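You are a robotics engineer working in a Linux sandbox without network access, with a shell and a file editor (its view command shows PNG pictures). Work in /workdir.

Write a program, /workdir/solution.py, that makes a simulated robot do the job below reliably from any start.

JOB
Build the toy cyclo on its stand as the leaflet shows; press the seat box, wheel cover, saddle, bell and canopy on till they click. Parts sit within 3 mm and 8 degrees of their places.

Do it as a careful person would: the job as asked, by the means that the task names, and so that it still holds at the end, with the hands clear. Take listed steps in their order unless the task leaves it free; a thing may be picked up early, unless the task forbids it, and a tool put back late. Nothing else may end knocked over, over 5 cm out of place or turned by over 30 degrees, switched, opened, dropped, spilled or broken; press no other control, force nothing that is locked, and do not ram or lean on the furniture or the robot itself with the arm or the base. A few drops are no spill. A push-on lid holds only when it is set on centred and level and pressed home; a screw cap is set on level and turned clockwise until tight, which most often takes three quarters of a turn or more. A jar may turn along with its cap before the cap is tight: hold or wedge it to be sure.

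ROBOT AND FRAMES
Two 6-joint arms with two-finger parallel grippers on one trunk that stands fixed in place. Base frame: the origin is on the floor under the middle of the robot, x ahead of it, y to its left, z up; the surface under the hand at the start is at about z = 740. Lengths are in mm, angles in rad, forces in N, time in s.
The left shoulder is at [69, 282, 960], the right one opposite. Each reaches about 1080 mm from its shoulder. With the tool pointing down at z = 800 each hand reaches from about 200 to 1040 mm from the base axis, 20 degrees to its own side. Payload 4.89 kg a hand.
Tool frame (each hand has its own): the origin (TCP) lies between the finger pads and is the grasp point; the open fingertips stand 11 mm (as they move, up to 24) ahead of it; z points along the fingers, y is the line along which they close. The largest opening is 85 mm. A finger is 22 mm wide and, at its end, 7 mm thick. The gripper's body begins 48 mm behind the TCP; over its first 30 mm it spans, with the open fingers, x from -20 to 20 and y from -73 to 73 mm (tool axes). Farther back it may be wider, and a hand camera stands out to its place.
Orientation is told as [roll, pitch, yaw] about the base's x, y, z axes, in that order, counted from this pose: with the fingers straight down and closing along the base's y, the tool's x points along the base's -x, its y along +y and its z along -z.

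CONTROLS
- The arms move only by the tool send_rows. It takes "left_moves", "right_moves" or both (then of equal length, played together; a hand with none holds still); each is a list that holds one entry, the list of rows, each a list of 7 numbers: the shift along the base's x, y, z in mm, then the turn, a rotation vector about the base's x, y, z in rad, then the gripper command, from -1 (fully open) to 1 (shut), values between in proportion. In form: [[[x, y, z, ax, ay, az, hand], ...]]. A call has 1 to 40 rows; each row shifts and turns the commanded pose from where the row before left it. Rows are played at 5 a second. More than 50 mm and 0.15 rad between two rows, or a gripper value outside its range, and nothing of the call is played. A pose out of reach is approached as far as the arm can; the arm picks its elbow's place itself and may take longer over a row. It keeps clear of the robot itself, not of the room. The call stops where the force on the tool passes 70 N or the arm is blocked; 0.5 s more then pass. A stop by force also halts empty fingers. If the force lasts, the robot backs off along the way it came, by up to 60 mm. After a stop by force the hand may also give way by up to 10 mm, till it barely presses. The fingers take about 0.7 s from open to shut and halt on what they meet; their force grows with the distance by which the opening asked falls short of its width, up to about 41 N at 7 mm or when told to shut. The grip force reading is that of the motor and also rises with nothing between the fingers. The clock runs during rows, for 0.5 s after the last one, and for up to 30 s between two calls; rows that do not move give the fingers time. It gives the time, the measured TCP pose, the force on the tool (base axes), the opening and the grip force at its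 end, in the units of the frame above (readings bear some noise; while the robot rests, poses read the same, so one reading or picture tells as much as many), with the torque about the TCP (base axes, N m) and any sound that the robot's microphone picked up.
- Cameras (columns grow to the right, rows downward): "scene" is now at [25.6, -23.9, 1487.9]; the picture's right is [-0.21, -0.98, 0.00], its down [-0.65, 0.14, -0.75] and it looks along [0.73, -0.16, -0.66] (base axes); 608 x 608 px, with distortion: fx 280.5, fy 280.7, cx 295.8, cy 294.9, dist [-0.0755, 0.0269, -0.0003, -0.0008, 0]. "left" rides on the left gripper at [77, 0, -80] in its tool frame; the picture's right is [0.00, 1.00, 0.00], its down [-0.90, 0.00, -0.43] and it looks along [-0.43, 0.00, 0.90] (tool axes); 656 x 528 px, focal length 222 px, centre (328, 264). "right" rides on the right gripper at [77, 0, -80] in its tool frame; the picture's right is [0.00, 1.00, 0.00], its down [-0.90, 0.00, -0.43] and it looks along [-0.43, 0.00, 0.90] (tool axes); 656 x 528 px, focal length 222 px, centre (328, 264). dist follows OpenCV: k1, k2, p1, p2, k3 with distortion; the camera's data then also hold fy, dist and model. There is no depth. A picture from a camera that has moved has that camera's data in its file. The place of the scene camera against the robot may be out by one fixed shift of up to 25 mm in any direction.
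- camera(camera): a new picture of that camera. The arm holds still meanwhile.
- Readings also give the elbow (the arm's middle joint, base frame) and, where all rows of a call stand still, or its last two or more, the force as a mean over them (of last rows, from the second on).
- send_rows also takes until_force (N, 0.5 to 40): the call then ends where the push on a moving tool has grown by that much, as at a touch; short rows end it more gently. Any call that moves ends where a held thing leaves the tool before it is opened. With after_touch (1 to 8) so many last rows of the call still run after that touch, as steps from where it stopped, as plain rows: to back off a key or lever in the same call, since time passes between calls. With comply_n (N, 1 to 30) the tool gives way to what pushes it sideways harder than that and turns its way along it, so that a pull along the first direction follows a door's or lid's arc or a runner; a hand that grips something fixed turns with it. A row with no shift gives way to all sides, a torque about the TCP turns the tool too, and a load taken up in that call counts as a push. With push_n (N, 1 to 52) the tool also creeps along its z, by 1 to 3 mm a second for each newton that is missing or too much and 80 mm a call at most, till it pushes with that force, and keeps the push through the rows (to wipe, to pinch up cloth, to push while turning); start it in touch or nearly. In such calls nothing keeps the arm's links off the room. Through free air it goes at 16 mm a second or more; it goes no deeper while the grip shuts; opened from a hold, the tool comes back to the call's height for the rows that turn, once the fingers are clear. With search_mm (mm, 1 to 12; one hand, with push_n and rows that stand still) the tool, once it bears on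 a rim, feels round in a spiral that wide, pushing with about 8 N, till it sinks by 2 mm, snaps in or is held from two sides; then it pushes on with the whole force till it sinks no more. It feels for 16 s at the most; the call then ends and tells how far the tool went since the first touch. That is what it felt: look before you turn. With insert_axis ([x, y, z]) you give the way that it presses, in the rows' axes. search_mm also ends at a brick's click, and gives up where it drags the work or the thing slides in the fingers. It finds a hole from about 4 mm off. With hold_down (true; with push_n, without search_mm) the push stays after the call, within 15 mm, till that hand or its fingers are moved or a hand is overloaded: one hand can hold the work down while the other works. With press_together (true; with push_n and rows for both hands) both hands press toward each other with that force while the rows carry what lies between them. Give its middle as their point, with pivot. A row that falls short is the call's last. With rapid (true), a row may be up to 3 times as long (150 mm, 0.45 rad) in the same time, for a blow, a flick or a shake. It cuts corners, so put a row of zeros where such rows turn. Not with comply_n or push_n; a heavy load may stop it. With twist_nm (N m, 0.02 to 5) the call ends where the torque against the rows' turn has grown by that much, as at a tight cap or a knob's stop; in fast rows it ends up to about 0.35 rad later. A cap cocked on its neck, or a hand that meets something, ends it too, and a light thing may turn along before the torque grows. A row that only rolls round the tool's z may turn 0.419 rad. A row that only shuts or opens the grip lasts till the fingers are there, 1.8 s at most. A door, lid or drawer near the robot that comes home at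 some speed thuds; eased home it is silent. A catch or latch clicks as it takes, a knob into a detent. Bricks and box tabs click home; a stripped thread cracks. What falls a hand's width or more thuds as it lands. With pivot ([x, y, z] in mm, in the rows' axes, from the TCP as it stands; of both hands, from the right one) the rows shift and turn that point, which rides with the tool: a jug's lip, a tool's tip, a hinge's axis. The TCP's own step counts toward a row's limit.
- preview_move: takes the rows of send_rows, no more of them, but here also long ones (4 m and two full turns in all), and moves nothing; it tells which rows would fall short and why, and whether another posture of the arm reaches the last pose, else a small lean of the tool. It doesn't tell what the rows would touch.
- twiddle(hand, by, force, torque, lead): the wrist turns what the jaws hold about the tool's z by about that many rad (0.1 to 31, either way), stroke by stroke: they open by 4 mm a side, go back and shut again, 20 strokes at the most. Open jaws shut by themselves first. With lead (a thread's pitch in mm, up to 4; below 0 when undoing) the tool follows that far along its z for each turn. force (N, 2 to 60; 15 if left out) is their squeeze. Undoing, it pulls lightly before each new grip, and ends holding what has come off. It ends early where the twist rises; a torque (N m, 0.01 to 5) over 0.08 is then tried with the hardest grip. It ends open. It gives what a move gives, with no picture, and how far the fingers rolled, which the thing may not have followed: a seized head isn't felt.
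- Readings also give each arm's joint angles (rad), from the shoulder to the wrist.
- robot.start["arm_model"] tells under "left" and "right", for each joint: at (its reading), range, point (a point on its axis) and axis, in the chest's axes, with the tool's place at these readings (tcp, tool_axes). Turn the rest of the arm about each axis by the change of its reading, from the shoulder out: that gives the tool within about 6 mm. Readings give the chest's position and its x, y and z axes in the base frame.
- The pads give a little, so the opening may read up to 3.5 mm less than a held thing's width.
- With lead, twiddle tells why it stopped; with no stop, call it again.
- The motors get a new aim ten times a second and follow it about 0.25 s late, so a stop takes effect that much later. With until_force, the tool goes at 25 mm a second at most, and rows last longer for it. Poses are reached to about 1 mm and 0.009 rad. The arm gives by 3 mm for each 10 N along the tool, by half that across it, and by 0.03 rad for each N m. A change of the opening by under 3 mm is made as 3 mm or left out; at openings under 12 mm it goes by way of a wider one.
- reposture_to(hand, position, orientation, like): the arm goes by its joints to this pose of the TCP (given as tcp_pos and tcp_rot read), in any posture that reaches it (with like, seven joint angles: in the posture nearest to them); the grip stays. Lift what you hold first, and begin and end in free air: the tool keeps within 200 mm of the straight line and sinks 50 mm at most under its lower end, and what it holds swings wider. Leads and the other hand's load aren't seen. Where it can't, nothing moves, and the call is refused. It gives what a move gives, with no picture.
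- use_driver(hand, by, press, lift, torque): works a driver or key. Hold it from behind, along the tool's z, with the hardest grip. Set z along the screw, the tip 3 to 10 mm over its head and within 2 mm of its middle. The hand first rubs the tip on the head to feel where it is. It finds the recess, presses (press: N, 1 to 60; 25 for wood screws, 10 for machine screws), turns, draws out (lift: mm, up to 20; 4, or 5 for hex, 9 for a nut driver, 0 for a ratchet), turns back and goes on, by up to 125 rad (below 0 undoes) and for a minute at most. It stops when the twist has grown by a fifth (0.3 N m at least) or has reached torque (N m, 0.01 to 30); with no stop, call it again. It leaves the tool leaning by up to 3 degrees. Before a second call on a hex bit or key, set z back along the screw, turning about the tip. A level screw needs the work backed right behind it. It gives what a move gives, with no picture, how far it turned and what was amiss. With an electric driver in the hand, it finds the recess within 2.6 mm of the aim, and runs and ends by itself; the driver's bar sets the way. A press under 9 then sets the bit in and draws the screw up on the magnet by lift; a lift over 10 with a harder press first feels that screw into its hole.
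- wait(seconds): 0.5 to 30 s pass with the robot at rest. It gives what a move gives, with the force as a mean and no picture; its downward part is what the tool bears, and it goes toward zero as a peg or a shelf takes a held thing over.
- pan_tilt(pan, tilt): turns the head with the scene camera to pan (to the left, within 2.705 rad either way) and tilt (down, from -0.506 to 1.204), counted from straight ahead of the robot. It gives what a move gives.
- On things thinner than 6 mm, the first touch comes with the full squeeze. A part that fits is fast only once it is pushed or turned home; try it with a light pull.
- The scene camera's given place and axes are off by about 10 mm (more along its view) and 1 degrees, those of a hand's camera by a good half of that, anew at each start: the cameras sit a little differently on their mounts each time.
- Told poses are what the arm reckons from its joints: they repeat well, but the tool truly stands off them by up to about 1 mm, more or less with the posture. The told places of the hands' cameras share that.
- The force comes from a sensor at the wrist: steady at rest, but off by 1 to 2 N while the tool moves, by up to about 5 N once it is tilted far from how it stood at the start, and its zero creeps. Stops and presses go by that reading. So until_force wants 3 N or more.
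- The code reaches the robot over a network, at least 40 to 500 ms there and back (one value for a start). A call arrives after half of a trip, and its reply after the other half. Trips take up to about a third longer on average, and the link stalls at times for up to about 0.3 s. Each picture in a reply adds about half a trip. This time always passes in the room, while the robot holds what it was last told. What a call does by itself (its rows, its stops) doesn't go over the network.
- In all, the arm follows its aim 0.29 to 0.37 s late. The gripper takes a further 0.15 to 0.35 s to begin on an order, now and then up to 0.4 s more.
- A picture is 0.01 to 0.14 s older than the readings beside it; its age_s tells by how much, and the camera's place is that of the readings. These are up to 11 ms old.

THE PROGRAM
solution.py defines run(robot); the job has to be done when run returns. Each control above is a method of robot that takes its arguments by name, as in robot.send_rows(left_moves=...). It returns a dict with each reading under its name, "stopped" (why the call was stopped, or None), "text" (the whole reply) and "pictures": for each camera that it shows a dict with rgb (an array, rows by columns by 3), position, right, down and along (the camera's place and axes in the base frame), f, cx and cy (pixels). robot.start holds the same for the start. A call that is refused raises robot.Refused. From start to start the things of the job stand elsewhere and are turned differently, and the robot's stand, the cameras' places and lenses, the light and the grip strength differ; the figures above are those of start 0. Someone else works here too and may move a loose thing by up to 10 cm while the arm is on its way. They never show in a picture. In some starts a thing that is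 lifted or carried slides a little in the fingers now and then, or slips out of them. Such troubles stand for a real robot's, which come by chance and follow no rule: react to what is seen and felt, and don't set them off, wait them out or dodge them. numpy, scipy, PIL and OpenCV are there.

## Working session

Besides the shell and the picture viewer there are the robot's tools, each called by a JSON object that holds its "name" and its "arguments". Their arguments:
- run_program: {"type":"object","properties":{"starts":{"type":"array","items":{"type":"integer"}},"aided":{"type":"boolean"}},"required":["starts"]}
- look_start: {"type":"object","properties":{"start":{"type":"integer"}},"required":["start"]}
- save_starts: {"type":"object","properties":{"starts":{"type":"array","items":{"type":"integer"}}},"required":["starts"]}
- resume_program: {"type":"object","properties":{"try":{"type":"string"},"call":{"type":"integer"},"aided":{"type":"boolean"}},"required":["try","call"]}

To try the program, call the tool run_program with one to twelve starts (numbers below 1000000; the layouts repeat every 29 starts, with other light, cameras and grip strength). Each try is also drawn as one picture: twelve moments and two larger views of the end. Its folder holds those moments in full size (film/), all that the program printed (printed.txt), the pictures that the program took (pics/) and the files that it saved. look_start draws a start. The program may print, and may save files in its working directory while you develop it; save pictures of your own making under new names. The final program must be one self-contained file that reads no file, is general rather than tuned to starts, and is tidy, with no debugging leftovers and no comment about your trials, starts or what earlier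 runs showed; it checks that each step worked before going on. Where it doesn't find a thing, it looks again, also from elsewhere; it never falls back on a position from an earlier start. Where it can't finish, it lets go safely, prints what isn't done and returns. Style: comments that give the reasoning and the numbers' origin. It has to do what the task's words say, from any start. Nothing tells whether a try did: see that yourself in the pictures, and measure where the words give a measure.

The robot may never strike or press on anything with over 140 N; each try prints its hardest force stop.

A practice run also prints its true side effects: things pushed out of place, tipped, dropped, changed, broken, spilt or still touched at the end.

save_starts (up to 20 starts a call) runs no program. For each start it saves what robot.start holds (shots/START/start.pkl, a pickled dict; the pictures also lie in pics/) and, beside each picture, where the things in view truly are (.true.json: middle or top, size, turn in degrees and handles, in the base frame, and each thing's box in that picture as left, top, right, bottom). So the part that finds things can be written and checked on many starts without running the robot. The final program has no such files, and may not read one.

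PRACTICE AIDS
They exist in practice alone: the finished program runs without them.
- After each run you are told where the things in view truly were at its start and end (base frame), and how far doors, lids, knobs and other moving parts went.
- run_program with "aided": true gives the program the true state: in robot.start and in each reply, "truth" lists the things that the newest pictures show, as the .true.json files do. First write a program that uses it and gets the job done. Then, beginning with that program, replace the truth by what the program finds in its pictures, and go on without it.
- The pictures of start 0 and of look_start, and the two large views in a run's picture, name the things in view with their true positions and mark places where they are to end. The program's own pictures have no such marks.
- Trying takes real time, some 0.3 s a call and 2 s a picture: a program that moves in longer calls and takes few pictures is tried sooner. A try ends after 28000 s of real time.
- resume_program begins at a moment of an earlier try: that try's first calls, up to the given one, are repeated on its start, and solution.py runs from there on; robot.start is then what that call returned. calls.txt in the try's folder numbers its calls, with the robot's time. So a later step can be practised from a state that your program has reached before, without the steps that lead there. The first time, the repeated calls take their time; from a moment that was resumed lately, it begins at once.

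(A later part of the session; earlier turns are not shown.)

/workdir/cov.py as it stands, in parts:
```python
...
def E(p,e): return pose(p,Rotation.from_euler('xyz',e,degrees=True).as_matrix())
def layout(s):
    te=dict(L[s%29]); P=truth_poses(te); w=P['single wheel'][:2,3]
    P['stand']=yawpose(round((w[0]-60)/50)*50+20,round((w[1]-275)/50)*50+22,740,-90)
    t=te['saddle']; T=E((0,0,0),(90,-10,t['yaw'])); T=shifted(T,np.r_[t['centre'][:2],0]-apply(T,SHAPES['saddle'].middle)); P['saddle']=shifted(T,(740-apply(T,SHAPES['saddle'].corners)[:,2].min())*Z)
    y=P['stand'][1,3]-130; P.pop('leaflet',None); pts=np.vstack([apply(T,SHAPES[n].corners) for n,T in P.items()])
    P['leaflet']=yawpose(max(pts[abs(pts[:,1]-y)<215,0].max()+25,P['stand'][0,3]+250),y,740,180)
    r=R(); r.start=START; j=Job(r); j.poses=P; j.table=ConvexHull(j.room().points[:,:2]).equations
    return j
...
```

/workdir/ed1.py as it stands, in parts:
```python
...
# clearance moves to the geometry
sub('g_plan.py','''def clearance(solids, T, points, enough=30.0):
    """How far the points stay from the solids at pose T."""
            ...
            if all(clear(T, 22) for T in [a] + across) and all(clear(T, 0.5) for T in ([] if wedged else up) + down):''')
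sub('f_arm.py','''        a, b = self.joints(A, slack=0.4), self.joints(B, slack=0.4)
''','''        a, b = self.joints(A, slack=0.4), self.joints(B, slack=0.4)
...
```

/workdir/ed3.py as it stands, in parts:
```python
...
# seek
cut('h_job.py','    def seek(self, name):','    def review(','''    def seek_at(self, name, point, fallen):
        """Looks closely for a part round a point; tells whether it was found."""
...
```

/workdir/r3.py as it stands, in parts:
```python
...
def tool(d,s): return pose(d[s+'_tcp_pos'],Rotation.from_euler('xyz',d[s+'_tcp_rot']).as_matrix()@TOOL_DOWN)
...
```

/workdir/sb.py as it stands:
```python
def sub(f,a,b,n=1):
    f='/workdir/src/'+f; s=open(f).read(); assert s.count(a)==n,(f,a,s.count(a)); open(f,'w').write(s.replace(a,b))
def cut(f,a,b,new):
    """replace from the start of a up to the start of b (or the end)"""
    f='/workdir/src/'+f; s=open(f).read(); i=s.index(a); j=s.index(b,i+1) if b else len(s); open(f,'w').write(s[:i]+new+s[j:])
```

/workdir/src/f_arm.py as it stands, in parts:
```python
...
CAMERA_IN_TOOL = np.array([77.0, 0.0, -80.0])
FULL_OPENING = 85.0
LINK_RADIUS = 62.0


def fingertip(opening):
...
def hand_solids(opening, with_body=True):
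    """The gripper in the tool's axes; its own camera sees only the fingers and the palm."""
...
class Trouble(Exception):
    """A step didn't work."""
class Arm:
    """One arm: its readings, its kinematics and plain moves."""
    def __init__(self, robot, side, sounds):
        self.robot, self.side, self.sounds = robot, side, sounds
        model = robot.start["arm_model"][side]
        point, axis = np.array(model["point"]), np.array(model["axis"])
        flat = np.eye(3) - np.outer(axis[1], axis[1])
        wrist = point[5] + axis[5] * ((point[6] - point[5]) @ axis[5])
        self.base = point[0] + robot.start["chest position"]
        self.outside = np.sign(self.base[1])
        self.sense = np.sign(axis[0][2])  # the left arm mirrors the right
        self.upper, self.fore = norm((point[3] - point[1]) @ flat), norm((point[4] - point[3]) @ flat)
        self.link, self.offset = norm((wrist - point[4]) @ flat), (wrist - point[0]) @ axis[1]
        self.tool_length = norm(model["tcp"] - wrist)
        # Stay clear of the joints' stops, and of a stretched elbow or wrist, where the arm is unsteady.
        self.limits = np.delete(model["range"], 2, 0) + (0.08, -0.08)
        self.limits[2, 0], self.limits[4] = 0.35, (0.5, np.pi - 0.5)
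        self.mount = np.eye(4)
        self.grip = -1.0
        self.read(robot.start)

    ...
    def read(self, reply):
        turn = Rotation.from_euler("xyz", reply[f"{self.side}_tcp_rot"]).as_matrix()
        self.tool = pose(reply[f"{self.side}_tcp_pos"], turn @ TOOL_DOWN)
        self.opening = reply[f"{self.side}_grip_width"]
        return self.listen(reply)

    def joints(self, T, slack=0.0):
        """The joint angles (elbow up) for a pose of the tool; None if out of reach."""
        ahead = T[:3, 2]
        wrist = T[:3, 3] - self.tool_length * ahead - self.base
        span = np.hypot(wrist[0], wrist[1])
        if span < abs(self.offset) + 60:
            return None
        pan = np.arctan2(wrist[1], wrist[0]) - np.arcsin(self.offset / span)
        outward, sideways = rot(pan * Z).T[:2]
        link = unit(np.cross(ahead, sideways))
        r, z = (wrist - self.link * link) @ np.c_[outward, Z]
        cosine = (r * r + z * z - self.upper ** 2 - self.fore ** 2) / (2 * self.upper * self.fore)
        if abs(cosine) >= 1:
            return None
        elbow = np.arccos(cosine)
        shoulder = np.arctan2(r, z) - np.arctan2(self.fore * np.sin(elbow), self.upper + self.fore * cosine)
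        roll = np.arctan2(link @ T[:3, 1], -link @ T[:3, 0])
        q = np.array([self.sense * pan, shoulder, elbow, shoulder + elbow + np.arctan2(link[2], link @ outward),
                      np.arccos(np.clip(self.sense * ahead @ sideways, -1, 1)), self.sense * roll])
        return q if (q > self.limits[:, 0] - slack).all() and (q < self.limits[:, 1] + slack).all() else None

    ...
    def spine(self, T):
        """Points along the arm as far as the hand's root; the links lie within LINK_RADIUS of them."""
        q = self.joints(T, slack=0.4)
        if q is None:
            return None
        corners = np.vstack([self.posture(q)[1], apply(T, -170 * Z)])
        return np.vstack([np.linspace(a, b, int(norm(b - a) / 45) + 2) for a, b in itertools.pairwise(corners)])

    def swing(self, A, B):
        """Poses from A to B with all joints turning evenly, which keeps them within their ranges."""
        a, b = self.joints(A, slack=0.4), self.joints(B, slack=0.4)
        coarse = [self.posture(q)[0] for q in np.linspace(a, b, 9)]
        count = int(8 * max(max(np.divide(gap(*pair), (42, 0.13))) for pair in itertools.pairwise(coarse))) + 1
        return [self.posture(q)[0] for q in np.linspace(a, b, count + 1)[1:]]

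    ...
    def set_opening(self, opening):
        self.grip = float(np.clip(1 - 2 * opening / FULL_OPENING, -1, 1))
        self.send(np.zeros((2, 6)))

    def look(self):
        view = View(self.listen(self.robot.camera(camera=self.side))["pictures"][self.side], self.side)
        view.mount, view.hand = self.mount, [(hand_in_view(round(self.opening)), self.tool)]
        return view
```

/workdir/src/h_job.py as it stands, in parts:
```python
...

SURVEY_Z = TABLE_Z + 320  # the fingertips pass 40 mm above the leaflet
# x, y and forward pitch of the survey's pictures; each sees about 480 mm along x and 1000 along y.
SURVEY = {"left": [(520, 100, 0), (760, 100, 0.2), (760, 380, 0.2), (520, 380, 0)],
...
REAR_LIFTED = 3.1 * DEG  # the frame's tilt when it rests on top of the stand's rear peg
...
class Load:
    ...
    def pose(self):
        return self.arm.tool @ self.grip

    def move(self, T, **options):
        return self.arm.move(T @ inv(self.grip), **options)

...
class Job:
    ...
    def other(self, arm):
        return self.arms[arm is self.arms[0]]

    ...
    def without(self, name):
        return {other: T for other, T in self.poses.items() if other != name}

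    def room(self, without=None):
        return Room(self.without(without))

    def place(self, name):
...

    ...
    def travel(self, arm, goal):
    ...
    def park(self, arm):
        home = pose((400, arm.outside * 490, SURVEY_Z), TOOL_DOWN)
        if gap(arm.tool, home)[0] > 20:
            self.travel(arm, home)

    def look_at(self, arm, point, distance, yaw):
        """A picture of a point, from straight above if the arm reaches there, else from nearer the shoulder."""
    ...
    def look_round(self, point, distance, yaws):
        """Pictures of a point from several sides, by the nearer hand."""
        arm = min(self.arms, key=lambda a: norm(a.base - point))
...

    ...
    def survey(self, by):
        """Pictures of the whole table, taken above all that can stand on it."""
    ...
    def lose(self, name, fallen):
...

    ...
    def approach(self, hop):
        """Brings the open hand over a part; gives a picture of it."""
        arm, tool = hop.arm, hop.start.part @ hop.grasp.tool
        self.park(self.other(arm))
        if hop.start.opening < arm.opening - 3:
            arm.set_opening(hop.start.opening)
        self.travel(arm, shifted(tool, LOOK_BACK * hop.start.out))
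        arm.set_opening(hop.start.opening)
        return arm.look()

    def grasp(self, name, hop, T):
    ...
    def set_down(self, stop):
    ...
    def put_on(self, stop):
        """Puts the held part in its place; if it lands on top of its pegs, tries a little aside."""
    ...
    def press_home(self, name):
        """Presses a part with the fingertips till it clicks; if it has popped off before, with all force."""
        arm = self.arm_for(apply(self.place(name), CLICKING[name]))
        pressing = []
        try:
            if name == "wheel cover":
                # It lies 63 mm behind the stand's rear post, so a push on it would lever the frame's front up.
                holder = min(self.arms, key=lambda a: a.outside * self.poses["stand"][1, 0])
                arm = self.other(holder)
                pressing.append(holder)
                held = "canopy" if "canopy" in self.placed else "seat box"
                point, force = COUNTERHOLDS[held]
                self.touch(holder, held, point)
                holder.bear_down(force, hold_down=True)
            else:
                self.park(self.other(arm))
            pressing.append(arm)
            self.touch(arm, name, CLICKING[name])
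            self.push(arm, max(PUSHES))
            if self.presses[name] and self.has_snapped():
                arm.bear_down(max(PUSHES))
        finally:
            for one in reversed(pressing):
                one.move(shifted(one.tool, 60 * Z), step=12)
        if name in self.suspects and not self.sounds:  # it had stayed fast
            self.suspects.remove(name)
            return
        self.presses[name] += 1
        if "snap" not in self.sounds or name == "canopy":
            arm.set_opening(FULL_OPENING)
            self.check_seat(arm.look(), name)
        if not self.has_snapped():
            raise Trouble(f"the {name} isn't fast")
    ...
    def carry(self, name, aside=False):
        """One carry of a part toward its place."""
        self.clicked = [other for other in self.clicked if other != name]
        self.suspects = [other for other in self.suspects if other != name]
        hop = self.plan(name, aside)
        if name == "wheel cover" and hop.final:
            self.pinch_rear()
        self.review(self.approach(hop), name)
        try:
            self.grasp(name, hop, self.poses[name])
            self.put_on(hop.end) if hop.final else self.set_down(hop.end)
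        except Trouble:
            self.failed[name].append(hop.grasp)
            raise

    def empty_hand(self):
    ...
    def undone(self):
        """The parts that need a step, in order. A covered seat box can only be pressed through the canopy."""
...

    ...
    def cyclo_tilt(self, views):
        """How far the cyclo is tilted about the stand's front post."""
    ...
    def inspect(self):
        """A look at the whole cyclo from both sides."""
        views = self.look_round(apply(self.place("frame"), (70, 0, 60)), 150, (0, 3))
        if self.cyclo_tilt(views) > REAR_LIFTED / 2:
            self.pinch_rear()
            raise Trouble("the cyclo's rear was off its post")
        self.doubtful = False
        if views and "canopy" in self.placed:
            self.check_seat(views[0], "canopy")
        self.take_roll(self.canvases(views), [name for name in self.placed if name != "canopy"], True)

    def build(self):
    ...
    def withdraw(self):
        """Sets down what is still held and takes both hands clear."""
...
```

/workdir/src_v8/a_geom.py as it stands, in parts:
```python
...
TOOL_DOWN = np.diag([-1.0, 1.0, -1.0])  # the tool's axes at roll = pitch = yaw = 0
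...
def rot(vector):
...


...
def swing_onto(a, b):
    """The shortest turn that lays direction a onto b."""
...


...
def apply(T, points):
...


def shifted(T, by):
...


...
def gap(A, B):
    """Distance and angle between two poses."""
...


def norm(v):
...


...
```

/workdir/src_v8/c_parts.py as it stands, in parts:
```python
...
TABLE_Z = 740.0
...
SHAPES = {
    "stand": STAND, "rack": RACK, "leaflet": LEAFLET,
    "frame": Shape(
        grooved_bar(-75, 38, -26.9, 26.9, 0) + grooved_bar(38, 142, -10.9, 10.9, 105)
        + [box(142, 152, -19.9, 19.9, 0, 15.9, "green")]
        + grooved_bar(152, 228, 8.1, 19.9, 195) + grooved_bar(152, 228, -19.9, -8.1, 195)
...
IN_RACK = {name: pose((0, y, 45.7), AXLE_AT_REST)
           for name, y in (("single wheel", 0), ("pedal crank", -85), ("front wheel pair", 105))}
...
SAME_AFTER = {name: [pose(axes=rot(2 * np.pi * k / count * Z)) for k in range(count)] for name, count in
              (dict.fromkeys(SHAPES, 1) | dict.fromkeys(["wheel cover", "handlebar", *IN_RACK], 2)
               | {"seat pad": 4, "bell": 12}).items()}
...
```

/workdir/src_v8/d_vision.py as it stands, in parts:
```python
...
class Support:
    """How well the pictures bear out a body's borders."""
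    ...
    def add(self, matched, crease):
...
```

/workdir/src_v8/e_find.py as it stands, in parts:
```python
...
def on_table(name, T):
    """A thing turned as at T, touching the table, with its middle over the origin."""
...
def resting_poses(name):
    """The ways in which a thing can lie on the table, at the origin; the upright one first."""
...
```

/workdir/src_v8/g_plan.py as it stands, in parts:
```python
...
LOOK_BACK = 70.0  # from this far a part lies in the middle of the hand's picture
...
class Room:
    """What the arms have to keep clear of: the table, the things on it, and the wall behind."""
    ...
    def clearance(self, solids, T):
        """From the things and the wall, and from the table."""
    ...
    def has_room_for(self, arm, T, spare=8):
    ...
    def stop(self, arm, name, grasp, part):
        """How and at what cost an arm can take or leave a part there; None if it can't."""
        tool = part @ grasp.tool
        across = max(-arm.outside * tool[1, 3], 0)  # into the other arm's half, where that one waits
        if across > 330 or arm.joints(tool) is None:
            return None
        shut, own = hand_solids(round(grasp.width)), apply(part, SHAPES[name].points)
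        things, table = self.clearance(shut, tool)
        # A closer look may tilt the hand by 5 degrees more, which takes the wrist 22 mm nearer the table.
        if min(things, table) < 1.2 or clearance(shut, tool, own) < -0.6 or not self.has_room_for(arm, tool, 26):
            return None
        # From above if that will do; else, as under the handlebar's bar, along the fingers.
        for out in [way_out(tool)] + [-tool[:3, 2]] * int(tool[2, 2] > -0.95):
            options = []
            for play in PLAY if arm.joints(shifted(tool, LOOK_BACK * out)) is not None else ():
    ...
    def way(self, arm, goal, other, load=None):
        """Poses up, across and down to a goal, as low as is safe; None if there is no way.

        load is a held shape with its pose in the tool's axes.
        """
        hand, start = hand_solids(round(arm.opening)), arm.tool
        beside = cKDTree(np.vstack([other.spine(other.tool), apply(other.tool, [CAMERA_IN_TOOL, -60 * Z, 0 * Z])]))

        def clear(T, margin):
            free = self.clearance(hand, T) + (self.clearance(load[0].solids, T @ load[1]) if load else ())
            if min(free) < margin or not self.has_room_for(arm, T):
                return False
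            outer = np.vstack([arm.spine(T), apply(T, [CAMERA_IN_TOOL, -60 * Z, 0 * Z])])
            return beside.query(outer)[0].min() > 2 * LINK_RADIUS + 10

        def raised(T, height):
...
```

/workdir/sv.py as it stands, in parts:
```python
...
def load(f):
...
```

```bash
cd /workdir && python3 - <<'E'
from sb import *
sub('f_arm.py', """LINK_RADIUS = 62.0
""", """LINK_RADIUS = 62.0
SAFE_Z = TABLE_Z + 320  # the fingertips pass 40 mm above the leaflet
""")
sub('f_arm.py', """        self.mount = np.eye(4)
        self.grip = -1.0
""", """        self.home = pose((400, self.outside * 490, SAFE_Z), TOOL_DOWN)
        self.parked_twin = cKDTree(self.skeleton(self.home) * (1, -1, 1))
        self.mount = np.eye(4)
        self.grip = -1.0
""")
sub('f_arm.py', """    def swing(self, A, B):""", '''    def skeleton(self, T):
        return np.vstack([self.spine(T), apply(T, [CAMERA_IN_TOOL, -60 * Z, 0 * Z])])

    def passes(self, T, other, spare=10):
        """Whether the arm at T keeps clear of the other one, given as a tree of its skeleton."""
        return other.query(self.skeleton(T))[0].min() > 2 * LINK_RADIUS + spare

    def swing(self, A, B):''')
sub('g_plan.py', """        beside = cKDTree(np.vstack([other.spine(other.tool), apply(other.tool, [CAMERA_IN_TOOL, -60 * Z, 0 * Z])]))
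""", """        beside = cKDTree(other.skeleton(other.tool))
""")
sub('g_plan.py', """            if min(free) < margin or not self.has_room_for(arm, T):
                return False
            outer = np.vstack([arm.spine(T), apply(T, [CAMERA_IN_TOOL, -60 * Z, 0 * Z])])
            return beside.query(outer)[0].min() > 2 * LINK_RADIUS + 10
""", """            return min(free) > margin and self.has_room_for(arm, T) and arm.passes(T, beside)
""")
sub('g_plan.py', """        across = max(-arm.outside * tool[1, 3], 0)  # into the other arm's half, where that one waits
        if across > 330 or arm.joints(tool) is None:
            return None
""", """        across = max(-arm.outside * tool[1, 3], 0)  # into the other arm's half, where that one waits
        if across > 330 or arm.joints(tool) is None or across and not arm.passes(tool, arm.parked_twin, 40):
            return None
""")
sub('h_job.py', """SURVEY_Z = TABLE_Z + 320  # the fingertips pass 40 mm above the leaflet
""", "")
sub('h_job.py', """        home = pose((400, arm.outside * 490, SURVEY_Z), TOOL_DOWN)
        if gap(arm.tool, home)[0] > 20:
            self.travel(arm, home)
""", """        if gap(arm.tool, arm.home)[0] > 20:
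            self.travel(arm, arm.home)
""")
sub('h_job.py', "SURVEY_Z", "SAFE_Z", 2)
sub('h_job.py', """                arm = self.other(holder)
                pressing.append(holder)
""", """                arm = self.other(holder)
                self.park(arm)
                pressing.append(holder)
""")
sub('h_job.py', """                one.move(shifted(one.tool, 60 * Z), step=12)
""", """                if one.tool[2, 3] < SAFE_Z - 60:
                    one.move(shifted(one.tool, 60 * Z), step=12)
""")
sub('h_job.py', """        self.review(self.approach(hop), name)
        try:
            self.grasp(name, hop, self.poses[name])
            self.put_on(hop.end) if hop.final else self.set_down(hop.end)
        except Trouble:
            self.failed[name].append(hop.grasp)
            raise
""", """        self.failed[name].append(hop.grasp)  # till it has proved itself
        self.review(self.approach(hop), name)
        self.grasp(name, hop, self.poses[name])
        self.put_on(hop.end) if hop.final else self.set_down(hop.end)
        self.failed[name].pop()
""")
E
cat > dry.py <<'E'
# dry.py seeds [p_drop] [p_move]: the whole job on a kinematic stand-in, without vision
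import cov, dev, sys, traceback
from cov import *
G=Job.__init__.__globals__
class Bot:
    class Refused(Exception): pass
    def __init__(s): s.start=dict(START); s.n=0
_cur={}
def send(arm, rows, **o):
    j=_cur['j']; j.calls+=1; g=j.g; l=j.load if j.load and j.load.arm is arm else None
    rows=np.array(rows,float); assert len(rows)<=40
    k=int(g.integers(len(rows))) if l and 'push_n' not in o and 'until_force' not in o and len(rows)>8 and g.uniform()<j.p_drop and j.drops<6 else None
    for i,r in enumerate(rows):
        assert norm(r[:3])<50 and norm(r[3:])<0.15,r
        arm.tool=pose(arm.tool[:3,3]+r[:3],rot(r[3:])@arm.tool[:3,:3])
        if norm(r)>0:
            if arm.joints(arm.tool,0.075) is None: j.notes.add(f'reach {arm.side} {j.doing}')
            if 'until_force' not in o and not l and j.doing!='survey':
                free=min(Room(j.poses).clearance(hand_solids(round(arm.opening)),arm.tool)) if i%3==0 and arm.tool[2,3]<960 and j.check else 9
                if free<-1 and arm.opening>1: j.notes.add(f'hit {arm.side} {j.doing} {free:.0f}')
        if i==k:
            j.drops+=1; j.world[l.name]=fall(j,l.name,apply(l.pose,SHAPES[l.name].middle)); arm.opening=0; j.gone=True; raise Trouble('left the tool')
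    want=(1-arm.grip)*FULL_OPENING/2
    arm.opening=max(want,j.width) if j.gripper is arm and not j.gone else want
    if 'push_n' in o and o['push_n']>=16 and not o.get('hold_down') and j.doing not in j.clicked and 'snap' not in j.sounds: j.sounds.append('snap')
    return o.get('until_force')==3 and not l
def settle(n,T):
    rest=max(resting_poses(n),key=lambda r:max(r[2,:3]@(T@q)[2,:3] for q in SAME_AFTER[n]))
    if max(rest[2,:3]@(T@q)[2,:3] for q in SAME_AFTER[n])>0.99 or n in IN_RACK: return T
    if T[2,2]>0.5: rest=resting_poses(n)[0]
    U=pose(axes=swing_onto(T[:3,:3]@rest[2,:3],Z)@T[:3,:3]); U=shifted(U,apply(T,SHAPES[n].middle)-apply(U,SHAPES[n].middle))
    return shifted(U,(740-apply(U,SHAPES[n].corners)[:,2].min())*Z)
def fall(j,m,c0,same=None):
    g=j.g; known=j.without(m); rests=resting_poses(m)
    if m=='single wheel': rests=rests[1:]
    for k in range(2000):
        T=E((0,0,0),(0,0,g.uniform(0,360)))@(rests[0 if g.uniform()<0.4 else g.integers(len(rests))] if same is None else on_table(m,same))
        c=c0+g.normal(0,35+k/10,3); U=shifted(T,c*(1,1,0)); pts=apply(U,SHAPES[m].points)
        if min(clearance(SHAPES[n].solids,V,pts) for n,V in known.items())>(0.05 if same is None else 8) and pts[:,0].max()<apply(known['leaflet'],SHAPES['leaflet'].corners)[:,0].min() and c[0]>known['stand'][0,3]-330: return U
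Arm.send=send; Arm.look=lambda a: None
class Full(dict):
    def __missing__(s,k): x=Support(); x.borders=x.matched=100; return x
G['fit']=lambda v,p,f,r=0:(p,Full())
class Dry(Job):
    def take_stock(j):
        j.doing='survey'; j.survey((0,0)); middle=apply(j.poses["stand"],SHAPES["stand"].middle)
        for arm in j.arms[::-1]:
            j.park(j.other(arm))
            for yaw in (1.5,-1.5):
                if not j.look_at(arm,middle,130,yaw): j.notes.add('no look')
    def advance(j,name): j.doing=name; return Job.advance(j,name)
    def plan(j,name,aside): h=Job.plan(j,name,aside); j.log.append(f"{name[:6]} {h.arm.side[0]}{'F' if h.final else 'R' if h.grasp.rough else 'v'}{h.cost:.0f}"); return h
    def review(j,view,name):
        if name not in IN_RACK and j.g.uniform()<j.p_move:
            j.world[name]=fall(j,name,apply(j.poses[name],SHAPES[name].middle),j.poses[name]); j.lose(name,False); raise Trouble('moved')
    def grasp(j,name,hop,T): j.gripper,j.width,j.gone=hop.arm,hop.grasp.width,False; Job.grasp(j,name,hop,T)
    def let_go(j,stop): j.world[j.load.name]=settle(j.load.name,stop.part); j.gripper=None; Job.let_go(j,stop)
    def measure_grip(j): return np.eye(4)
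    def check_seat(j,view,name): pass
    def seek_at(j,name,point,fallen):
        if len(j.look_round(np.r_[point[:2],760],190,(1.4,0,-1.4)))<2: j.notes.add(f'few looks {point.round()}')
        j.poses[name]=j.world.get(name,j.first[name]); j.lost.pop(name,None); return True
    def inspect(j):
        if len(j.look_round(apply(j.place("frame"),(70,0,60)),150,(0,3)))<2: j.notes.add('few inspect')
        j.doubtful=False
def dry(seed,p_drop,p_move):
    l=layout(seed); j=_cur['j']=Dry(Bot()); j.poses,j.table=l.poses,l.table; j.first=dict(l.poses)
    j.g=np.random.default_rng(seed); j.p_drop,j.p_move,j.calls,j.drops,j.notes,j.world,j.gripper,j.gone,j.log,j.check=p_drop,p_move,0,0,set(),{},None,False,[],False
    said=[]; G['print']=lambda s:(said.append(str(s)),j.log.append('!'+str(s).split(': ')[-1][:18]))
    t=time.time()
    try: j.build()
    except Trouble as e: said.append(str(e))
    j.withdraw(); del G['print']
    odd={s:said.count(s) for s in said if 'moved' not in s and 'left the tool' not in s}
    print(seed,'BAD' if j.undone() else 'ok',f'{time.time()-t:.0f}s drops {j.drops}',odd or '',j.notes or '',' '.join(j.log[-14:]) if j.undone() else '',flush=True)
    return j
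if __name__=='__main__':
    seeds=eval(sys.argv[1]); seeds=range(*seeds) if type(seeds) is tuple else seeds
    for s in seeds: dry(s,*(map(float,sys.argv[2:4]) if len(sys.argv)>2 else (0,0)))
E
export OMP_NUM_THREADS=1 OPENBLAS_NUM_THREADS=1; (timeout 550 python3 dry.py 0,15 > o1.txt 2>&1 &) ; timeout 550 python3 dry.py 15,29 > o2.txt 2>&1; sleep 20; cat o1.txt o2.txt
```

```text
0 BAD 3s drops 0 {'frame: no free way for the left arm': 20, 'gave up on the frame': 1, 'no free way for the left arm': 2} {'reach left frame'} !no free way for th !no free way for th !no free way for th !no free way for th !no free way for th !no free way for th !no free way for th !no free way for th !no free way for th !no free way for th !no free way for th !no free way for th !no free way for th !no free way for th
1 BAD 2s drops 0 {'frame: no free way for the left arm': 20, 'gave up on the frame': 1, 'no free way for the left arm': 2}  !no free way for th !no free way for th !no free way for th !no free way for th !no free way for th !no free way for th !no free way for th !no free way for th !no free way for th !no free way for th !no free way for th !no free way for th !no free way for th !no free way for th
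2 BAD 4s drops 0 {'frame: no free way for the left arm': 20, 'gave up on the frame': 1, 'no free way for the left arm': 2} {'reach left frame'} !no free way for th !no free way for th !no free way for th !no free way for th !no free way for th !no free way for th !no free way for th !no free way for th !no free way for th !no free way for th !no free way for th !no free way for th !no free way for th !no free way for th
3 BAD 2s drops 0 {'frame: no free way for the left arm': 20, 'gave up on the frame': 1, 'no free way for the left arm': 2}  !no free way for th !no free way for th !no free way for th !no free way for th !no free way for th !no free way for th !no free way for th !no free way for th !no free way for th !no free way for th !no free way for th !no free way for th !no free way for th !no free way for th
4 BAD 2s drops 0 {'frame: no free way for the left arm': 20, 'gave up on the frame': 1, 'no free way for the left arm': 2}  !no free way for th !no free way for th !no free way for th !no free way for th !no free way for th !no free way for th !no free way for th !no free way for th !no free way for th !no free way for th !no free way for th !no free way for th !no free way for th !no free way for th
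5 BAD 2s drops 0 {'frame: no free way for the left arm': 20, 'gave up on the frame': 1, 'no free way for the left arm': 2}  !no free way for th !no free way for th !no free way for th !no free way for th !no free way for th !no free way for th !no free way for th !no free way for th !no free way for th !no free way for th !no free way for th !no free way for th !no free way for th !no free way for th
6 BAD 2s drops 0 {'frame: no free way for the left arm': 20, 'gave up on the frame': 1, 'no free way for the left arm': 2}  !no free way for th !no free way for th !no free way for th !no free way for th !no free way for th !no free way for th !no free way for th !no free way for th !no free way for th !no free way for th !no free way for th !no free way for th !no free way for th !no free way for th
7 BAD 2s drops 0 {'frame: no free way for the left arm': 20, 'gave up on the frame': 1, 'no free way for the left arm': 2} {'reach left frame'} !no free way for th !no free way for th !no free way for th !no free way for th !no free way for th !no free way for th !no free way for th !no free way for th !no free way for th !no free way for th !no free way for th !no free way for th !no free way for th !no free way for th
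8 BAD 2s drops 0 {'frame: no free way for the left arm': 20, 'gave up on the frame': 1, 'no free way for the left arm': 2} {'reach left frame'} !no free way for th !no free way for th !no free way for th !no free way for th !no free way for th !no free way for th !no free way for th !no free way for th !no free way for th !no free way for th !no free way for th !no free way for th !no free way for th !no free way for th
9 BAD 4s drops 0 {'frame: no free way for the left arm': 20, 'gave up on the frame': 1, 'no free way for the left arm': 2}  !no free way for th !no free way for th !no free way for th !no free way for th !no free way for th !no free way for th !no free way for th !no free way for th !no free way for th !no free way for th !no free way for th !no free way for th !no free way for th !no free way for th
10 BAD 4s drops 0 {'frame: no free way for the right arm': 20, 'gave up on the frame': 1, 'no free way for the right arm': 2} {'reach right frame'} !no free way for th !no free way for th !no free way for th !no free way for th !no free way for th !no free way for th !no free way for th !no free way for th !no free way for th !no free way for th !no free way for th !no free way for th !no free way for th !no free way for th
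11 BAD 3s drops 0 {'frame: no free way for the right arm': 20, 'gave up on the frame': 1, 'no free way for the right arm': 2} {'reach right frame'} !no free way for th !no free way for th !no free way for th !no free way for th !no free way for th !no free way for th !no free way for th !no free way for th !no free way for th !no free way for th !no free way for th !no free way for th !no free way for th !no free way for th
12 BAD 3s drops 0 {'frame: no free way for the left arm': 20, 'gave up on the frame': 1, 'no free way for the left arm': 2} {'reach left frame'} !no free way for th !no free way for th !no free way for th !no free way for th !no free way for th !no free way for th !no free way for th !no free way for th !no free way for th !no free way for th !no free way for th !no free way for th !no free way for th !no free way for th
13 BAD 3s drops 0 {'frame: no free way for the left arm': 20, 'gave up on the frame': 1, 'no free way for the left arm': 2} {'reach left frame'} !no free way for th !no free way for th !no free way for th !no free way for th !no free way for th !no free way for th !no free way for th !no free way for th !no free way for th !no free way for th !no free way for th !no free way for th !no free way for th !no free way for th
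14 BAD 2s drops 0 {'frame: no free way for the left arm': 20, 'gave up on the frame': 1, 'no free way for the left arm': 2} {'reach left frame'} !no free way for th !no free way for th !no free way for th !no free way for th !no free way for th !no free way for th !no free way for th !no free way for th !no free way for th !no free way for th !no free way for th !no free way for th !no free way for th !no free way for th
15 BAD 3s drops 0 {'frame: no free way for the left arm': 20, 'gave up on the frame': 1, 'no free way for the left arm': 2} {'reach left frame'} !no free way for th !no free way for th !no free way for th !no free way for th !no free way for th !no free way for th !no free way for th !no free way for th !no free way for th !no free way for th !no free way for th !no free way for th !no free way for th !no free way for th
16 BAD 2s drops 0 {'frame: no free way for the left arm': 20, 'gave up on the frame': 1, 'no free way for the left arm': 2}  !no free way for th !no free way for th !no free way for th !no free way for th !no free way for th !no free way for th !no free way for th !no free way for th !no free way for th !no free way for th !no free way for th !no free way for th !no free way for th !no free way for th
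17 BAD 2s drops 0 {'frame: no free way for the right arm': 20, 'gave up on the frame': 1, 'no free way for the right arm': 2} {'reach right frame'} !no free way for th !no free way for th !no free way for th !no free way for th !no free way for th !no free way for th !no free way for th !no free way for th !no free way for th !no free way for th !no free way for th !no free way for th !no free way for th !no free way for th
18 BAD 2s drops 0 {'frame: no free way for the left arm': 20, 'gave up on the frame': 1, 'no free way for the left arm': 2}  !no free way for th !no free way for th !no free way for th !no free way for th !no free way for th !no free way for th !no free way for th !no free way for th !no free way for th !no free way for th !no free way for th !no free way for th !no free way for th !no free way for th
19 BAD 3s drops 0 {'frame: no free way for the left arm': 20, 'gave up on the frame': 1, 'no free way for the left arm': 2}  !no free way for th !no free way for th !no free way for th !no free way for th !no free way for th !no free way for th !no free way for th !no free way for th !no free way for th !no free way for th !no free way for th !no free way for th !no free way for th !no free way for th
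20 BAD 2s drops 0 {'frame: no free way for the left arm': 20, 'gave up on the frame': 1, 'no free way for the left arm': 2} {'reach left frame'} !no free way for th !no free way for th !no free way for th !no free way for th !no free way for th !no free way for th !no free way for th !no free way for th !no free way for th !no free way for th !no free way for th !no free way for th !no free way for th !no free way for th
21 BAD 2s drops 0 {'frame: no free way for the right arm': 20, 'gave up on the frame': 1, 'no free way for the right arm': 2} {'reach right frame'} !no free way for th !no free way for th !no free way for th !no free way for th !no free way for th !no free way for th !no free way for th !no free way for th !no free way for th !no free way for th !no free way for th !no free way for th !no free way for th !no free way for th
22 BAD 3s drops 0 {'frame: no free way for the left arm': 20, 'gave up on the frame': 1, 'no free way for the left arm': 2} {'reach left frame'} !no free way for th !no free way for th !no free way for th !no free way for th !no free way for th !no free way for th !no free way for th !no free way for th !no free way for th !no free way for th !no free way for th !no free way for th !no free way for th !no free way for th
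23 BAD 2s drops 0 {'frame: no free way for the left arm': 20, 'gave up on the frame': 1, 'no free way for the left arm': 2}  !no free way for th !no free way for th !no free way for th !no free way for th !no free way for th !no free way for th !no free way for th !no free way for th !no free way for th !no free way for th !no free way for th !no free way for th !no free way for th !no free way for th
24 BAD 6s drops 0 {'frame: no free way for the right arm': 20, 'gave up on the frame': 1, 'no free way for the right arm': 2} {'reach right frame'} !no free way for th !no free way for th !no free way for th !no free way for th !no free way for th !no free way for th !no free way for th !no free way for th !no free way for th !no free way for th !no free way for th !no free way for th !no free way for th !no free way for th
25 BAD 2s drops 0 {'frame: no free way for the left arm': 20, 'gave up on the frame': 1, 'no free way for the left arm': 2} {'reach left frame'} !no free way for th !no free way for th !no free way for th !no free way for th !no free way for th !no free way for th !no free way for th !no free way for th !no free way for th !no free way for th !no free way for th !no free way for th !no free way for th !no free way for th
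26 BAD 2s drops 0 {'frame: no free way for the left arm': 20, 'gave up on the frame': 1, 'no free way for the left arm': 2} {'reach left frame'} !no free way for th !no free way for th !no free way for th !no free way for th !no free way for th !no free way for th !no free way for th !no free way for th !no free way for th !no free way for th !no free way for th !no free way for th !no free way for th !no free way for th
27 BAD 2s drops 0 {'frame: no free way for the left arm': 20, 'gave up on the frame': 1, 'no free way for the left arm': 2} {'reach left frame'} !no free way for th !no free way for th !no free way for th !no free way for th !no free way for th !no free way for th !no free way for th !no free way for th !no free way for th !no free way for th !no free way for th !no free way for th !no free way for th !no free way for th
28 BAD 3s drops 0 {'frame: no free way for the left arm': 20, 'gave up on the frame': 1, 'no free way for the left arm': 2} {'reach left frame'} !no free way for th !no free way for th !no free way for th !no free way for th !no free way for th !no free way for th !no free way for th !no free way for th !no free way for th !no free way for th !no free way for th !no free way for th !no free way for th !no free way for th
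```

```bash
cd /workdir && python3 - <<'E'
from sb import *
sub('g_plan.py', "return min(free) > margin and", "return min(free) >= margin and")
E
sed -i "s/' '.join(j.log\[-14:\]) if j.undone() else ''/' '.join(list(dict.fromkeys(j.log[-14:]))) if j.undone() else ''/; s/j.notes.add(f'reach {arm.side} {j.doing}')/j.notes.add(f'reach {arm.side} {j.doing} ' + ('none' if (q:=arm.joints(arm.tool,9)) is None else 'j%d'%np.argmax(np.maximum(arm.limits[:,0]-q,q-arm.limits[:,1]))))/" dry.py
cat > d2.sh <<'E'
#!/bin/bash
# d2.sh first last p_drop p_move
export OMP_NUM_THREADS=1 OPENBLAS_NUM_THREADS=1; cd /workdir; m=$(( ($1+$2)/2 ))
python3 dry.py $1,$m ${3:-0} ${4:-0} > o1.txt 2>&1 & python3 dry.py $m,$2 ${3:-0} ${4:-0} > o2.txt 2>&1; wait; cat o1.txt o2.txt | cut -c1-420
E
chmod +x d2.sh; ./d2.sh 0 29
```

```text
0 ok 8s drops 0   
1 ok 7s drops 0   
2 ok 10s drops 0   
3 ok 7s drops 0   
4 ok 7s drops 0   
5 ok 6s drops 0   
6 ok 7s drops 0   
7 ok 8s drops 0  {'few inspect'} 
8 ok 9s drops 0   
9 ok 10s drops 0   
10 ok 9s drops 0   
11 ok 10s drops 0  {'reach left single wheel j2'} 
12 ok 8s drops 0   
13 ok 8s drops 0   
14 ok 8s drops 0   
15 ok 8s drops 0   
16 ok 7s drops 0   
17 ok 9s drops 0   
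18 ok 7s drops 0   
19 ok 10s drops 0   
20 ok 7s drops 0   
21 ok 8s drops 0   
22 ok 11s drops 0   
23 ok 7s drops 0   
24 ok 12s drops 0   
25 ok 7s drops 0   
26 ok 7s drops 0   
27 ok 7s drops 0   
28 ok 9s drops 0   
```

```bash
cd /workdir && python3 - <<'E'
from sb import *
sub('h_job.py', """        if self.cyclo_tilt(views) > REAR_LIFTED / 2:
""", """        if not views:
            raise Trouble("no hand gets a view of the cyclo")
        if self.cyclo_tilt(views) > REAR_LIFTED / 2:
""")
sub('h_job.py', """        if views and "canopy" in self.placed:""", """        if "canopy" in self.placed:""")
E
./d2.sh 29 73 0.12 0.15
```

```text
29 ok 18s drops 2   
30 ok 23s drops 6   
31 ok 24s drops 4   
32 ok 22s drops 5 {'canopy: no free way for the left arm': 3}  
33 ok 10s drops 1   
34 ok 26s drops 5   
35 ok 23s drops 4   
36 ok 10s drops 0  {'few inspect'} 
37 BAD 100s drops 6 {'frame: no free way for the left arm': 12, 'gave up on the frame': 1} {'reach left single wheel j2'} !left the tool seat p lR2 !moved seat p lv2 seat p lv7 seat p lF1 handle rF2 bell rF2 backre rF1 canopy lv4 canopy lF1
38 ok 15s drops 1   
39 ok 11s drops 1   
40 ok 19s drops 3  {'reach left single wheel j2', 'reach left canopy j2'} 
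41 ok 14s drops 2   
42 ok 22s drops 3   
43 ok 13s drops 4   
44 ok 15s drops 2   
45 ok 13s drops 3   
46 ok 19s drops 4   
47 ok 9s drops 2   
48 ok 12s drops 1   
49 ok 13s drops 3   
50 ok 9s drops 1   
51 ok 18s drops 3   
52 ok 8s drops 1   
53 ok 18s drops 2   
54 ok 18s drops 6   
55 ok 9s drops 2   
56 ok 13s drops 1   
57 ok 19s drops 4   
58 ok 11s drops 2  {'reach left canopy j2', 'reach left canopy none'} 
59 ok 9s drops 1   
60 ok 27s drops 6   
61 ok 10s drops 2   
62 ok 13s drops 2   
63 ok 8s drops 2   
64 ok 9s drops 3   
65 ok 19s drops 4  {'few inspect'} 
66 BAD 25s drops 2 {'frame: no free way for the left arm': 10, 'gave up on the frame': 1}  frame lv8 !no free way for th frame lv9 frame lv10 !left the tool frame lv5
67 ok 12s drops 1   
68 ok 11s drops 1   
69 ok 15s drops 3  {'reach right handlebar none', 'reach right handlebar j2', 'reach left single wheel j2'} 
70 ok 11s drops 4   
71 ok 21s drops 2  {'reach left single wheel none', 'reach left single wheel j2'} 
72 ok 16s drops 3   
```

```bash
cd /workdir && cat > t39.py <<'E'
from dry import *
def why(room, arm, goal, other, load=None):
    hand = hand_solids(round(arm.opening)); beside = cKDTree(other.skeleton(other.tool))
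    def rep(T):
        if arm.spine(T) is None: return f'{T[:3,3].round()} nospine'
        return f"{T[:3,3].round()} z{T[:3,2].round(2)} clr {np.round(room.clearance(hand,T))} load {load and np.round(room.clearance(load[0].solids,T@load[1]))} room {room.has_room_for(arm,T)} other {beside.query(arm.skeleton(T))[0].min():.0f} q {arm.joints(T,9)} ok {arm.joints(T,0.03) is not None}"
    for nm,P in (('start',arm.tool),('goal',goal)):
        for up in (0,40,100,180): sys.stdout.write(f'  {nm} +{up} {rep(shifted(P,up*Z))}\n')
_travel=Job.travel; seen=[0]
def tr(j,arm,goal):
    try: return _travel(j,arm,goal)
    except Trouble as e:
        if 'free way' in str(e) and seen[0]<int(os.environ.get('K',2)):
            seen[0]+=1; l=j.load if j.load and j.load.arm is arm else None
            sys.stdout.write(f'{j.doing} {arm.side} {[f.name for f in traceback.extract_stack()[-5:-1]]} wall {j.room().wall:.0f} {j.log[-4:]}\n'); why(j.room(l and l.name),arm,goal,j.other(arm),l and (SHAPES[l.name],l.grip))
        raise
Job.travel=tr
for s in map(int,sys.argv[1].split(',')): seen[0]=0; dry(s,*map(float,sys.argv[2:4]))
E
export OMP_NUM_THREADS=1 OPENBLAS_NUM_THREADS=1; (K=1 python3 t39.py 37 0.12 0.15 > o1.txt 2>&1 &); python3 t39.py 66,32 0.12 0.15 2>&1 | cut -c1-250; sleep 60; cut -c1-250 o1.txt
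```

```text
frame left ['advance', 'advance', 'carry', 'approach'] wall 1206 ['frame lF2', '!left the tool', 'frame lv7']
  start +0 [ 400.  490. 1060.] z[ 0. -0. -1.] clr [ 30. 296.] load None room True other 428 q [-0.6  -0.41  2.1   1.69  1.57 -0.6 ] ok True
  start +40 [ 400.  490. 1100.] z[ 0. -0. -1.] clr [ 30. 336.] load None room True other 426 q [-0.6  -0.42  2.    1.59  1.57 -0.6 ] ok True
  start +100 [ 400.  490. 1160.] z[ 0. -0. -1.] clr [ 30. 396.] load None room True other 428 q [-0.6  -0.41  1.85  1.44  1.57 -0.6 ] ok True
  start +180 [ 400.  490. 1240.] z[ 0. -0. -1.] clr [ 30. 476.] load None room True other 438 q [-0.6  -0.36  1.61  1.25  1.57 -0.6 ] ok True
  goal +0 [ 838.  -63. 1032.] z[ 0.5  -0.01 -0.87] clr [ -3. 266.] load None room True other 469 q [ 0.47  0.87  0.8   2.15  1.79 -2.75] ok True
  goal +40 [ 838.  -63. 1072.] z[ 0.5  -0.01 -0.87] clr [  5. 306.] load None room True other 468 q [ 0.47  0.86  0.71  2.05  1.79 -2.75] ok True
  goal +100 [ 838.  -63. 1132.] z[ 0.5  -0.01 -0.87] clr [ 30. 366.] load None room True other 469 q [ 0.47  0.88  0.52  1.88  1.79 -2.75] ok True
  goal +180 [ 838.  -63. 1212.] nospine
frame left ['advance', 'advance', 'carry', 'approach'] wall 1206 ['!left the tool', 'frame lv7', '!no free way for th', 'frame lv7']
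  start +0 [ 400.  490. 1060.] z[ 0. -0. -1.] clr [ 30. 296.] load None room True other 428 q [-0.6  -0.41  2.1   1.69  1.57 -0.6 ] ok True
  start +40 [ 400.  490. 1100.] z[ 0. -0. -1.] clr [ 30. 336.] load None room True other 426 q [-0.6  -0.42  2.    1.59  1.57 -0.6 ] ok True
  start +100 [ 400.  490. 1160.] z[ 0. -0. -1.] clr [ 30. 396.] load None room True other 428 q [-0.6  -0.41  1.85  1.44  1.57 -0.6 ] ok True
  start +180 [ 400.  490. 1240.] z[ 0. -0. -1.] clr [ 30. 476.] load None room True other 438 q [-0.6  -0.36  1.61  1.25  1.57 -0.6 ] ok True
  goal +0 [ 838.  -63. 1032.] z[ 0.5  -0.01 -0.87] clr [ -3. 266.] load None room True other 469 q [0.47 0.87 0.8  2.15 1.79 0.39] ok True
  goal +40 [ 838.  -63. 1072.] z[ 0.5  -0.01 -0.87] clr [  5. 306.] load None room True other 468 q [0.47 0.86 0.71 2.05 1.79 0.39] ok True
  goal +100 [ 838.  -63. 1132.] z[ 0.5  -0.01 -0.87] clr [ 30. 366.] load None room True other 469 q [0.47 0.88 0.52 1.88 1.79 0.39] ok True
  goal +180 [ 838.  -63. 1212.] nospine
66 BAD 26s drops 2 {'frame: no free way for the left arm': 10, 'gave up on the frame': 1}  frame lv8 !no free way for th frame lv9 frame lv10 !left the tool frame lv5
canopy left ['advance', 'advance', 'carry', 'approach'] wall 1122 ['backre rF2', 'canopy rF1', '!left the tool', 'canopy lv7']
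  start +0 [ 400.  490. 1060.] z[ 0. -0. -1.] clr [ 30. 296.] load None room True other 428 q [-0.6  -0.41  2.1   1.69  1.57 -0.6 ] ok True
  start +40 [ 400.  490. 1100.] z[ 0. -0. -1.] clr [ 30. 336.] load None room True other 426 q [-0.6  -0.42  2.    1.59  1.57 -0.6 ] ok True
  start +100 [ 400.  490. 1160.] z[ 0. -0. -1.] clr [ 30. 396.] load None room True other 428 q [-0.6  -0.41  1.85  1.44  1.57 -0.6 ] ok True
  start +180 [ 400.  490. 1240.] z[ 0. -0. -1.] clr [ 30. 476.] load None room True other 438 q [-0.6  -0.36  1.61  1.25  1.57 -0.6 ] ok True
  goal +0 [404. -58. 840.] z[-0.55 -0.27 -0.79] clr [-3. 74.] load None room True other 387 q [ 0.5   0.55  1.71  1.84  1.05 -2.3 ] ok True
  goal +40 [404. -58. 880.] z[-0.55 -0.27 -0.79] clr [ 30. 114.] load None room True other 376 q [ 0.5   0.49  1.68  1.75  1.05 -2.3 ] ok True
  goal +100 [404. -58. 940.] z[-0.55 -0.27 -0.79] clr [ 30. 174.] load None room True other 368 q [ 0.5   0.42  1.61  1.62  1.05 -2.3 ] ok True
  goal +180 [ 404.  -58. 1020.] z[-0.55 -0.27 -0.79] clr [ 30. 254.] load None room True other 372 q [ 0.5   0.35  1.49  1.43  1.05 -2.3 ] ok True
canopy left ['advance', 'advance', 'carry', 'approach'] wall 1122 ['!left the tool', 'canopy lv7', '!no free way for th', 'canopy lv8']
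  start +0 [ 400.  490. 1060.] z[ 0. -0. -1.] clr [ 30. 296.] load None room True other 428 q [-0.6  -0.41  2.1   1.69  1.57 -0.6 ] ok True
  start +40 [ 400.  490. 1100.] z[ 0. -0. -1.] clr [ 30. 336.] load None room True other 426 q [-0.6  -0.42  2.    1.59  1.57 -0.6 ] ok True
  start +100 [ 400.  490. 1160.] z[ 0. -0. -1.] clr [ 30. 396.] load None room True other 428 q [-0.6  -0.41  1.85  1.44  1.57 -0.6 ] ok True
  start +180 [ 400.  490. 1240.] z[ 0. -0. -1.] clr [ 30. 476.] load None room True other 438 q [-0.6  -0.36  1.61  1.25  1.57 -0.6 ] ok True
  goal +0 [404. -58. 840.] z[-0.55 -0.27 -0.79] clr [-3. 74.] load None room True other 387 q [ 0.5   0.55  1.71  1.84  1.05 -2.3 ] ok True
  goal +40 [404. -58. 880.] z[-0.55 -0.27 -0.79] clr [ 30. 114.] load None room True other 376 q [ 0.5   0.49  1.68  1.75  1.05 -2.3 ] ok True
  goal +100 [404. -58. 940.] z[-0.55 -0.27 -0.79] clr [ 30. 174.] load None room True other 368 q [ 0.5   0.42  1.61  1.62  1.05 -2.3 ] ok True
  goal +180 [ 404.  -58. 1020.] z[-0.55 -0.27 -0.79] clr [ 30. 254.] load None room True other 372 q [ 0.5   0.35  1.49  1.43  1.05 -2.3 ] ok True
32 ok 21s drops 5 {'canopy: no free way for the left arm': 3}  
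frame left ['advance', 'advance', 'carry', 'approach'] wall 1206 ['frame lF2', '!left the tool', 'frame lv8']
  start +0 [ 400.  490. 1060.] z[ 0. -0. -1.] clr [ 30. 296.] load None room True other 428 q [-0.6  -0.41  2.1   1.69  1.57 -0.6 ] ok True
  start +40 [ 400.  490. 1100.] z[ 0. -0. -1.] clr [ 30. 336.] load None room True other 426 q [-0.6  -0.42  2.    1.59  1.57 -0.6 ] ok True
  start +100 [ 400.  490. 1160.] z[ 0. -0. -1.] clr [ 30. 396.] load None room True other 428 q [-0.6  -0.41  1.85  1.44  1.57 -0.6 ] ok True
  start +180 [ 400.  490. 1240.] z[ 0. -0. -1.] clr [ 30. 476.] load None room True other 438 q [-0.6  -0.36  1.61  1.25  1.57 -0.6 ] ok True
  goal +0 [ 830. -115.  917.] z[ 0.61 -0.04 -0.79] clr [ -3. 152.] load None room True other 448 q [0.54 0.99 0.95 2.54 1.85 0.39] ok True
  goal +40 [ 830. -115.  957.] z[ 0.61 -0.04 -0.79] clr [ -3. 192.] load None room True other 448 q [0.54 0.95 0.91 2.46 1.85 0.39] ok True
  goal +100 [ 830. -115. 1017.] z[ 0.61 -0.04 -0.79] clr [ -3. 252.] load None room True other 447 q [0.54 0.91 0.84 2.35 1.85 0.39] ok True
  goal +180 [ 830. -115. 1097.] z[ 0.61 -0.04 -0.79] clr [ 25. 332.] load None room True other 447 q [0.54 0.89 0.67 2.16 1.85 0.39] ok True
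37 BAD 102s drops 6 {'frame: no free way for the left arm': 12, 'gave up on the frame': 1} {'reach left single wheel j2'} !left the tool seat p lR2 !moved seat p lv2 seat p lv7 seat p lF1 handle rF2 bell rF2 backre rF1 canopy lv4 canopy lF1
```

```bash
cd /workdir && python3 - <<'E'
from sb import *
sub('h_job.py', """        if hop.start.opening < arm.opening - 3:
            arm.set_opening(hop.start.opening)
        self.travel(arm, shifted(tool, LOOK_BACK * hop.start.out))
        arm.set_opening(hop.start.opening)
        return arm.look()
""", """        if hop.start.opening > arm.opening and self.room().clearance(hand_solids(round(hop.start.opening)), arm.tool)[0] < 5:
            self.park(arm)  # there is room to open
        arm.set_opening(hop.start.opening)
        self.travel(arm, shifted(tool, LOOK_BACK * hop.start.out))
        return arm.look()
""")
sub('f_arm.py', """        if abs(cosine) >= 1:
            return None
        elbow = np.arccos(cosine)
""", """        if abs(cosine) >= 1 + 0.1 * slack:
            return None
        cosine = np.clip(cosine, -1, 1)
        elbow = np.arccos(cosine)
""")
E
python3 - <<'E'
import re
s=open('/workdir/dry.py').read()
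s=s.replace("    if m=='single wheel': rests=rests[1:]\n","    if m=='single wheel': rests=rests[1:]\n    rests=[r for r in rests if apply(r,SHAPES[m].corners)[:,2].max()<740+125]\n")
open('/workdir/dry.py','w').write(s)
E
./d2.sh 73 123 0.12 0.15 | grep -v "^[0-9]* ok [0-9]*s drops [0-9] *$"
```

```text
73 BAD 71s drops 2 {'canopy: no grasp reaches the canopy': 9, 'gave up on the canopy': 1}  handle rF2 bell rF2 backre rF1 canopy lF2 !moved !no grasp reaches t
75 ok 24s drops 3  {'reach left backrest j2'} 
79 BAD 37s drops 5 {'gave up on the canopy': 1}  backre rF1 canopy rF1 !left the tool canopy rv5 !moved canopy rv6
83 BAD 7s drops 2 {'gave up on the frame': 1}  frame lF1 !left the tool frame lv6 !moved frame lv7
88 BAD 18s drops 3 {'gave up on the canopy': 1}  backre rF1 canopy lF1 !left the tool canopy lv5 !moved canopy lv7
94 ok 20s drops 3  {'few inspect'} 
95 ok 8s drops 1  {'reach right seat pad j2'} 
97 ok 26s drops 4  {'reach left single wheel j2'} 
98 ok 37s drops 6  {'reach left single wheel j2'} 
109 ok 17s drops 3  {'reach right bell j2'} 
112 BAD 7s drops 1 {'gave up on the frame': 1}  frame lF1 !moved !left the tool frame lv6 frame lv7
```

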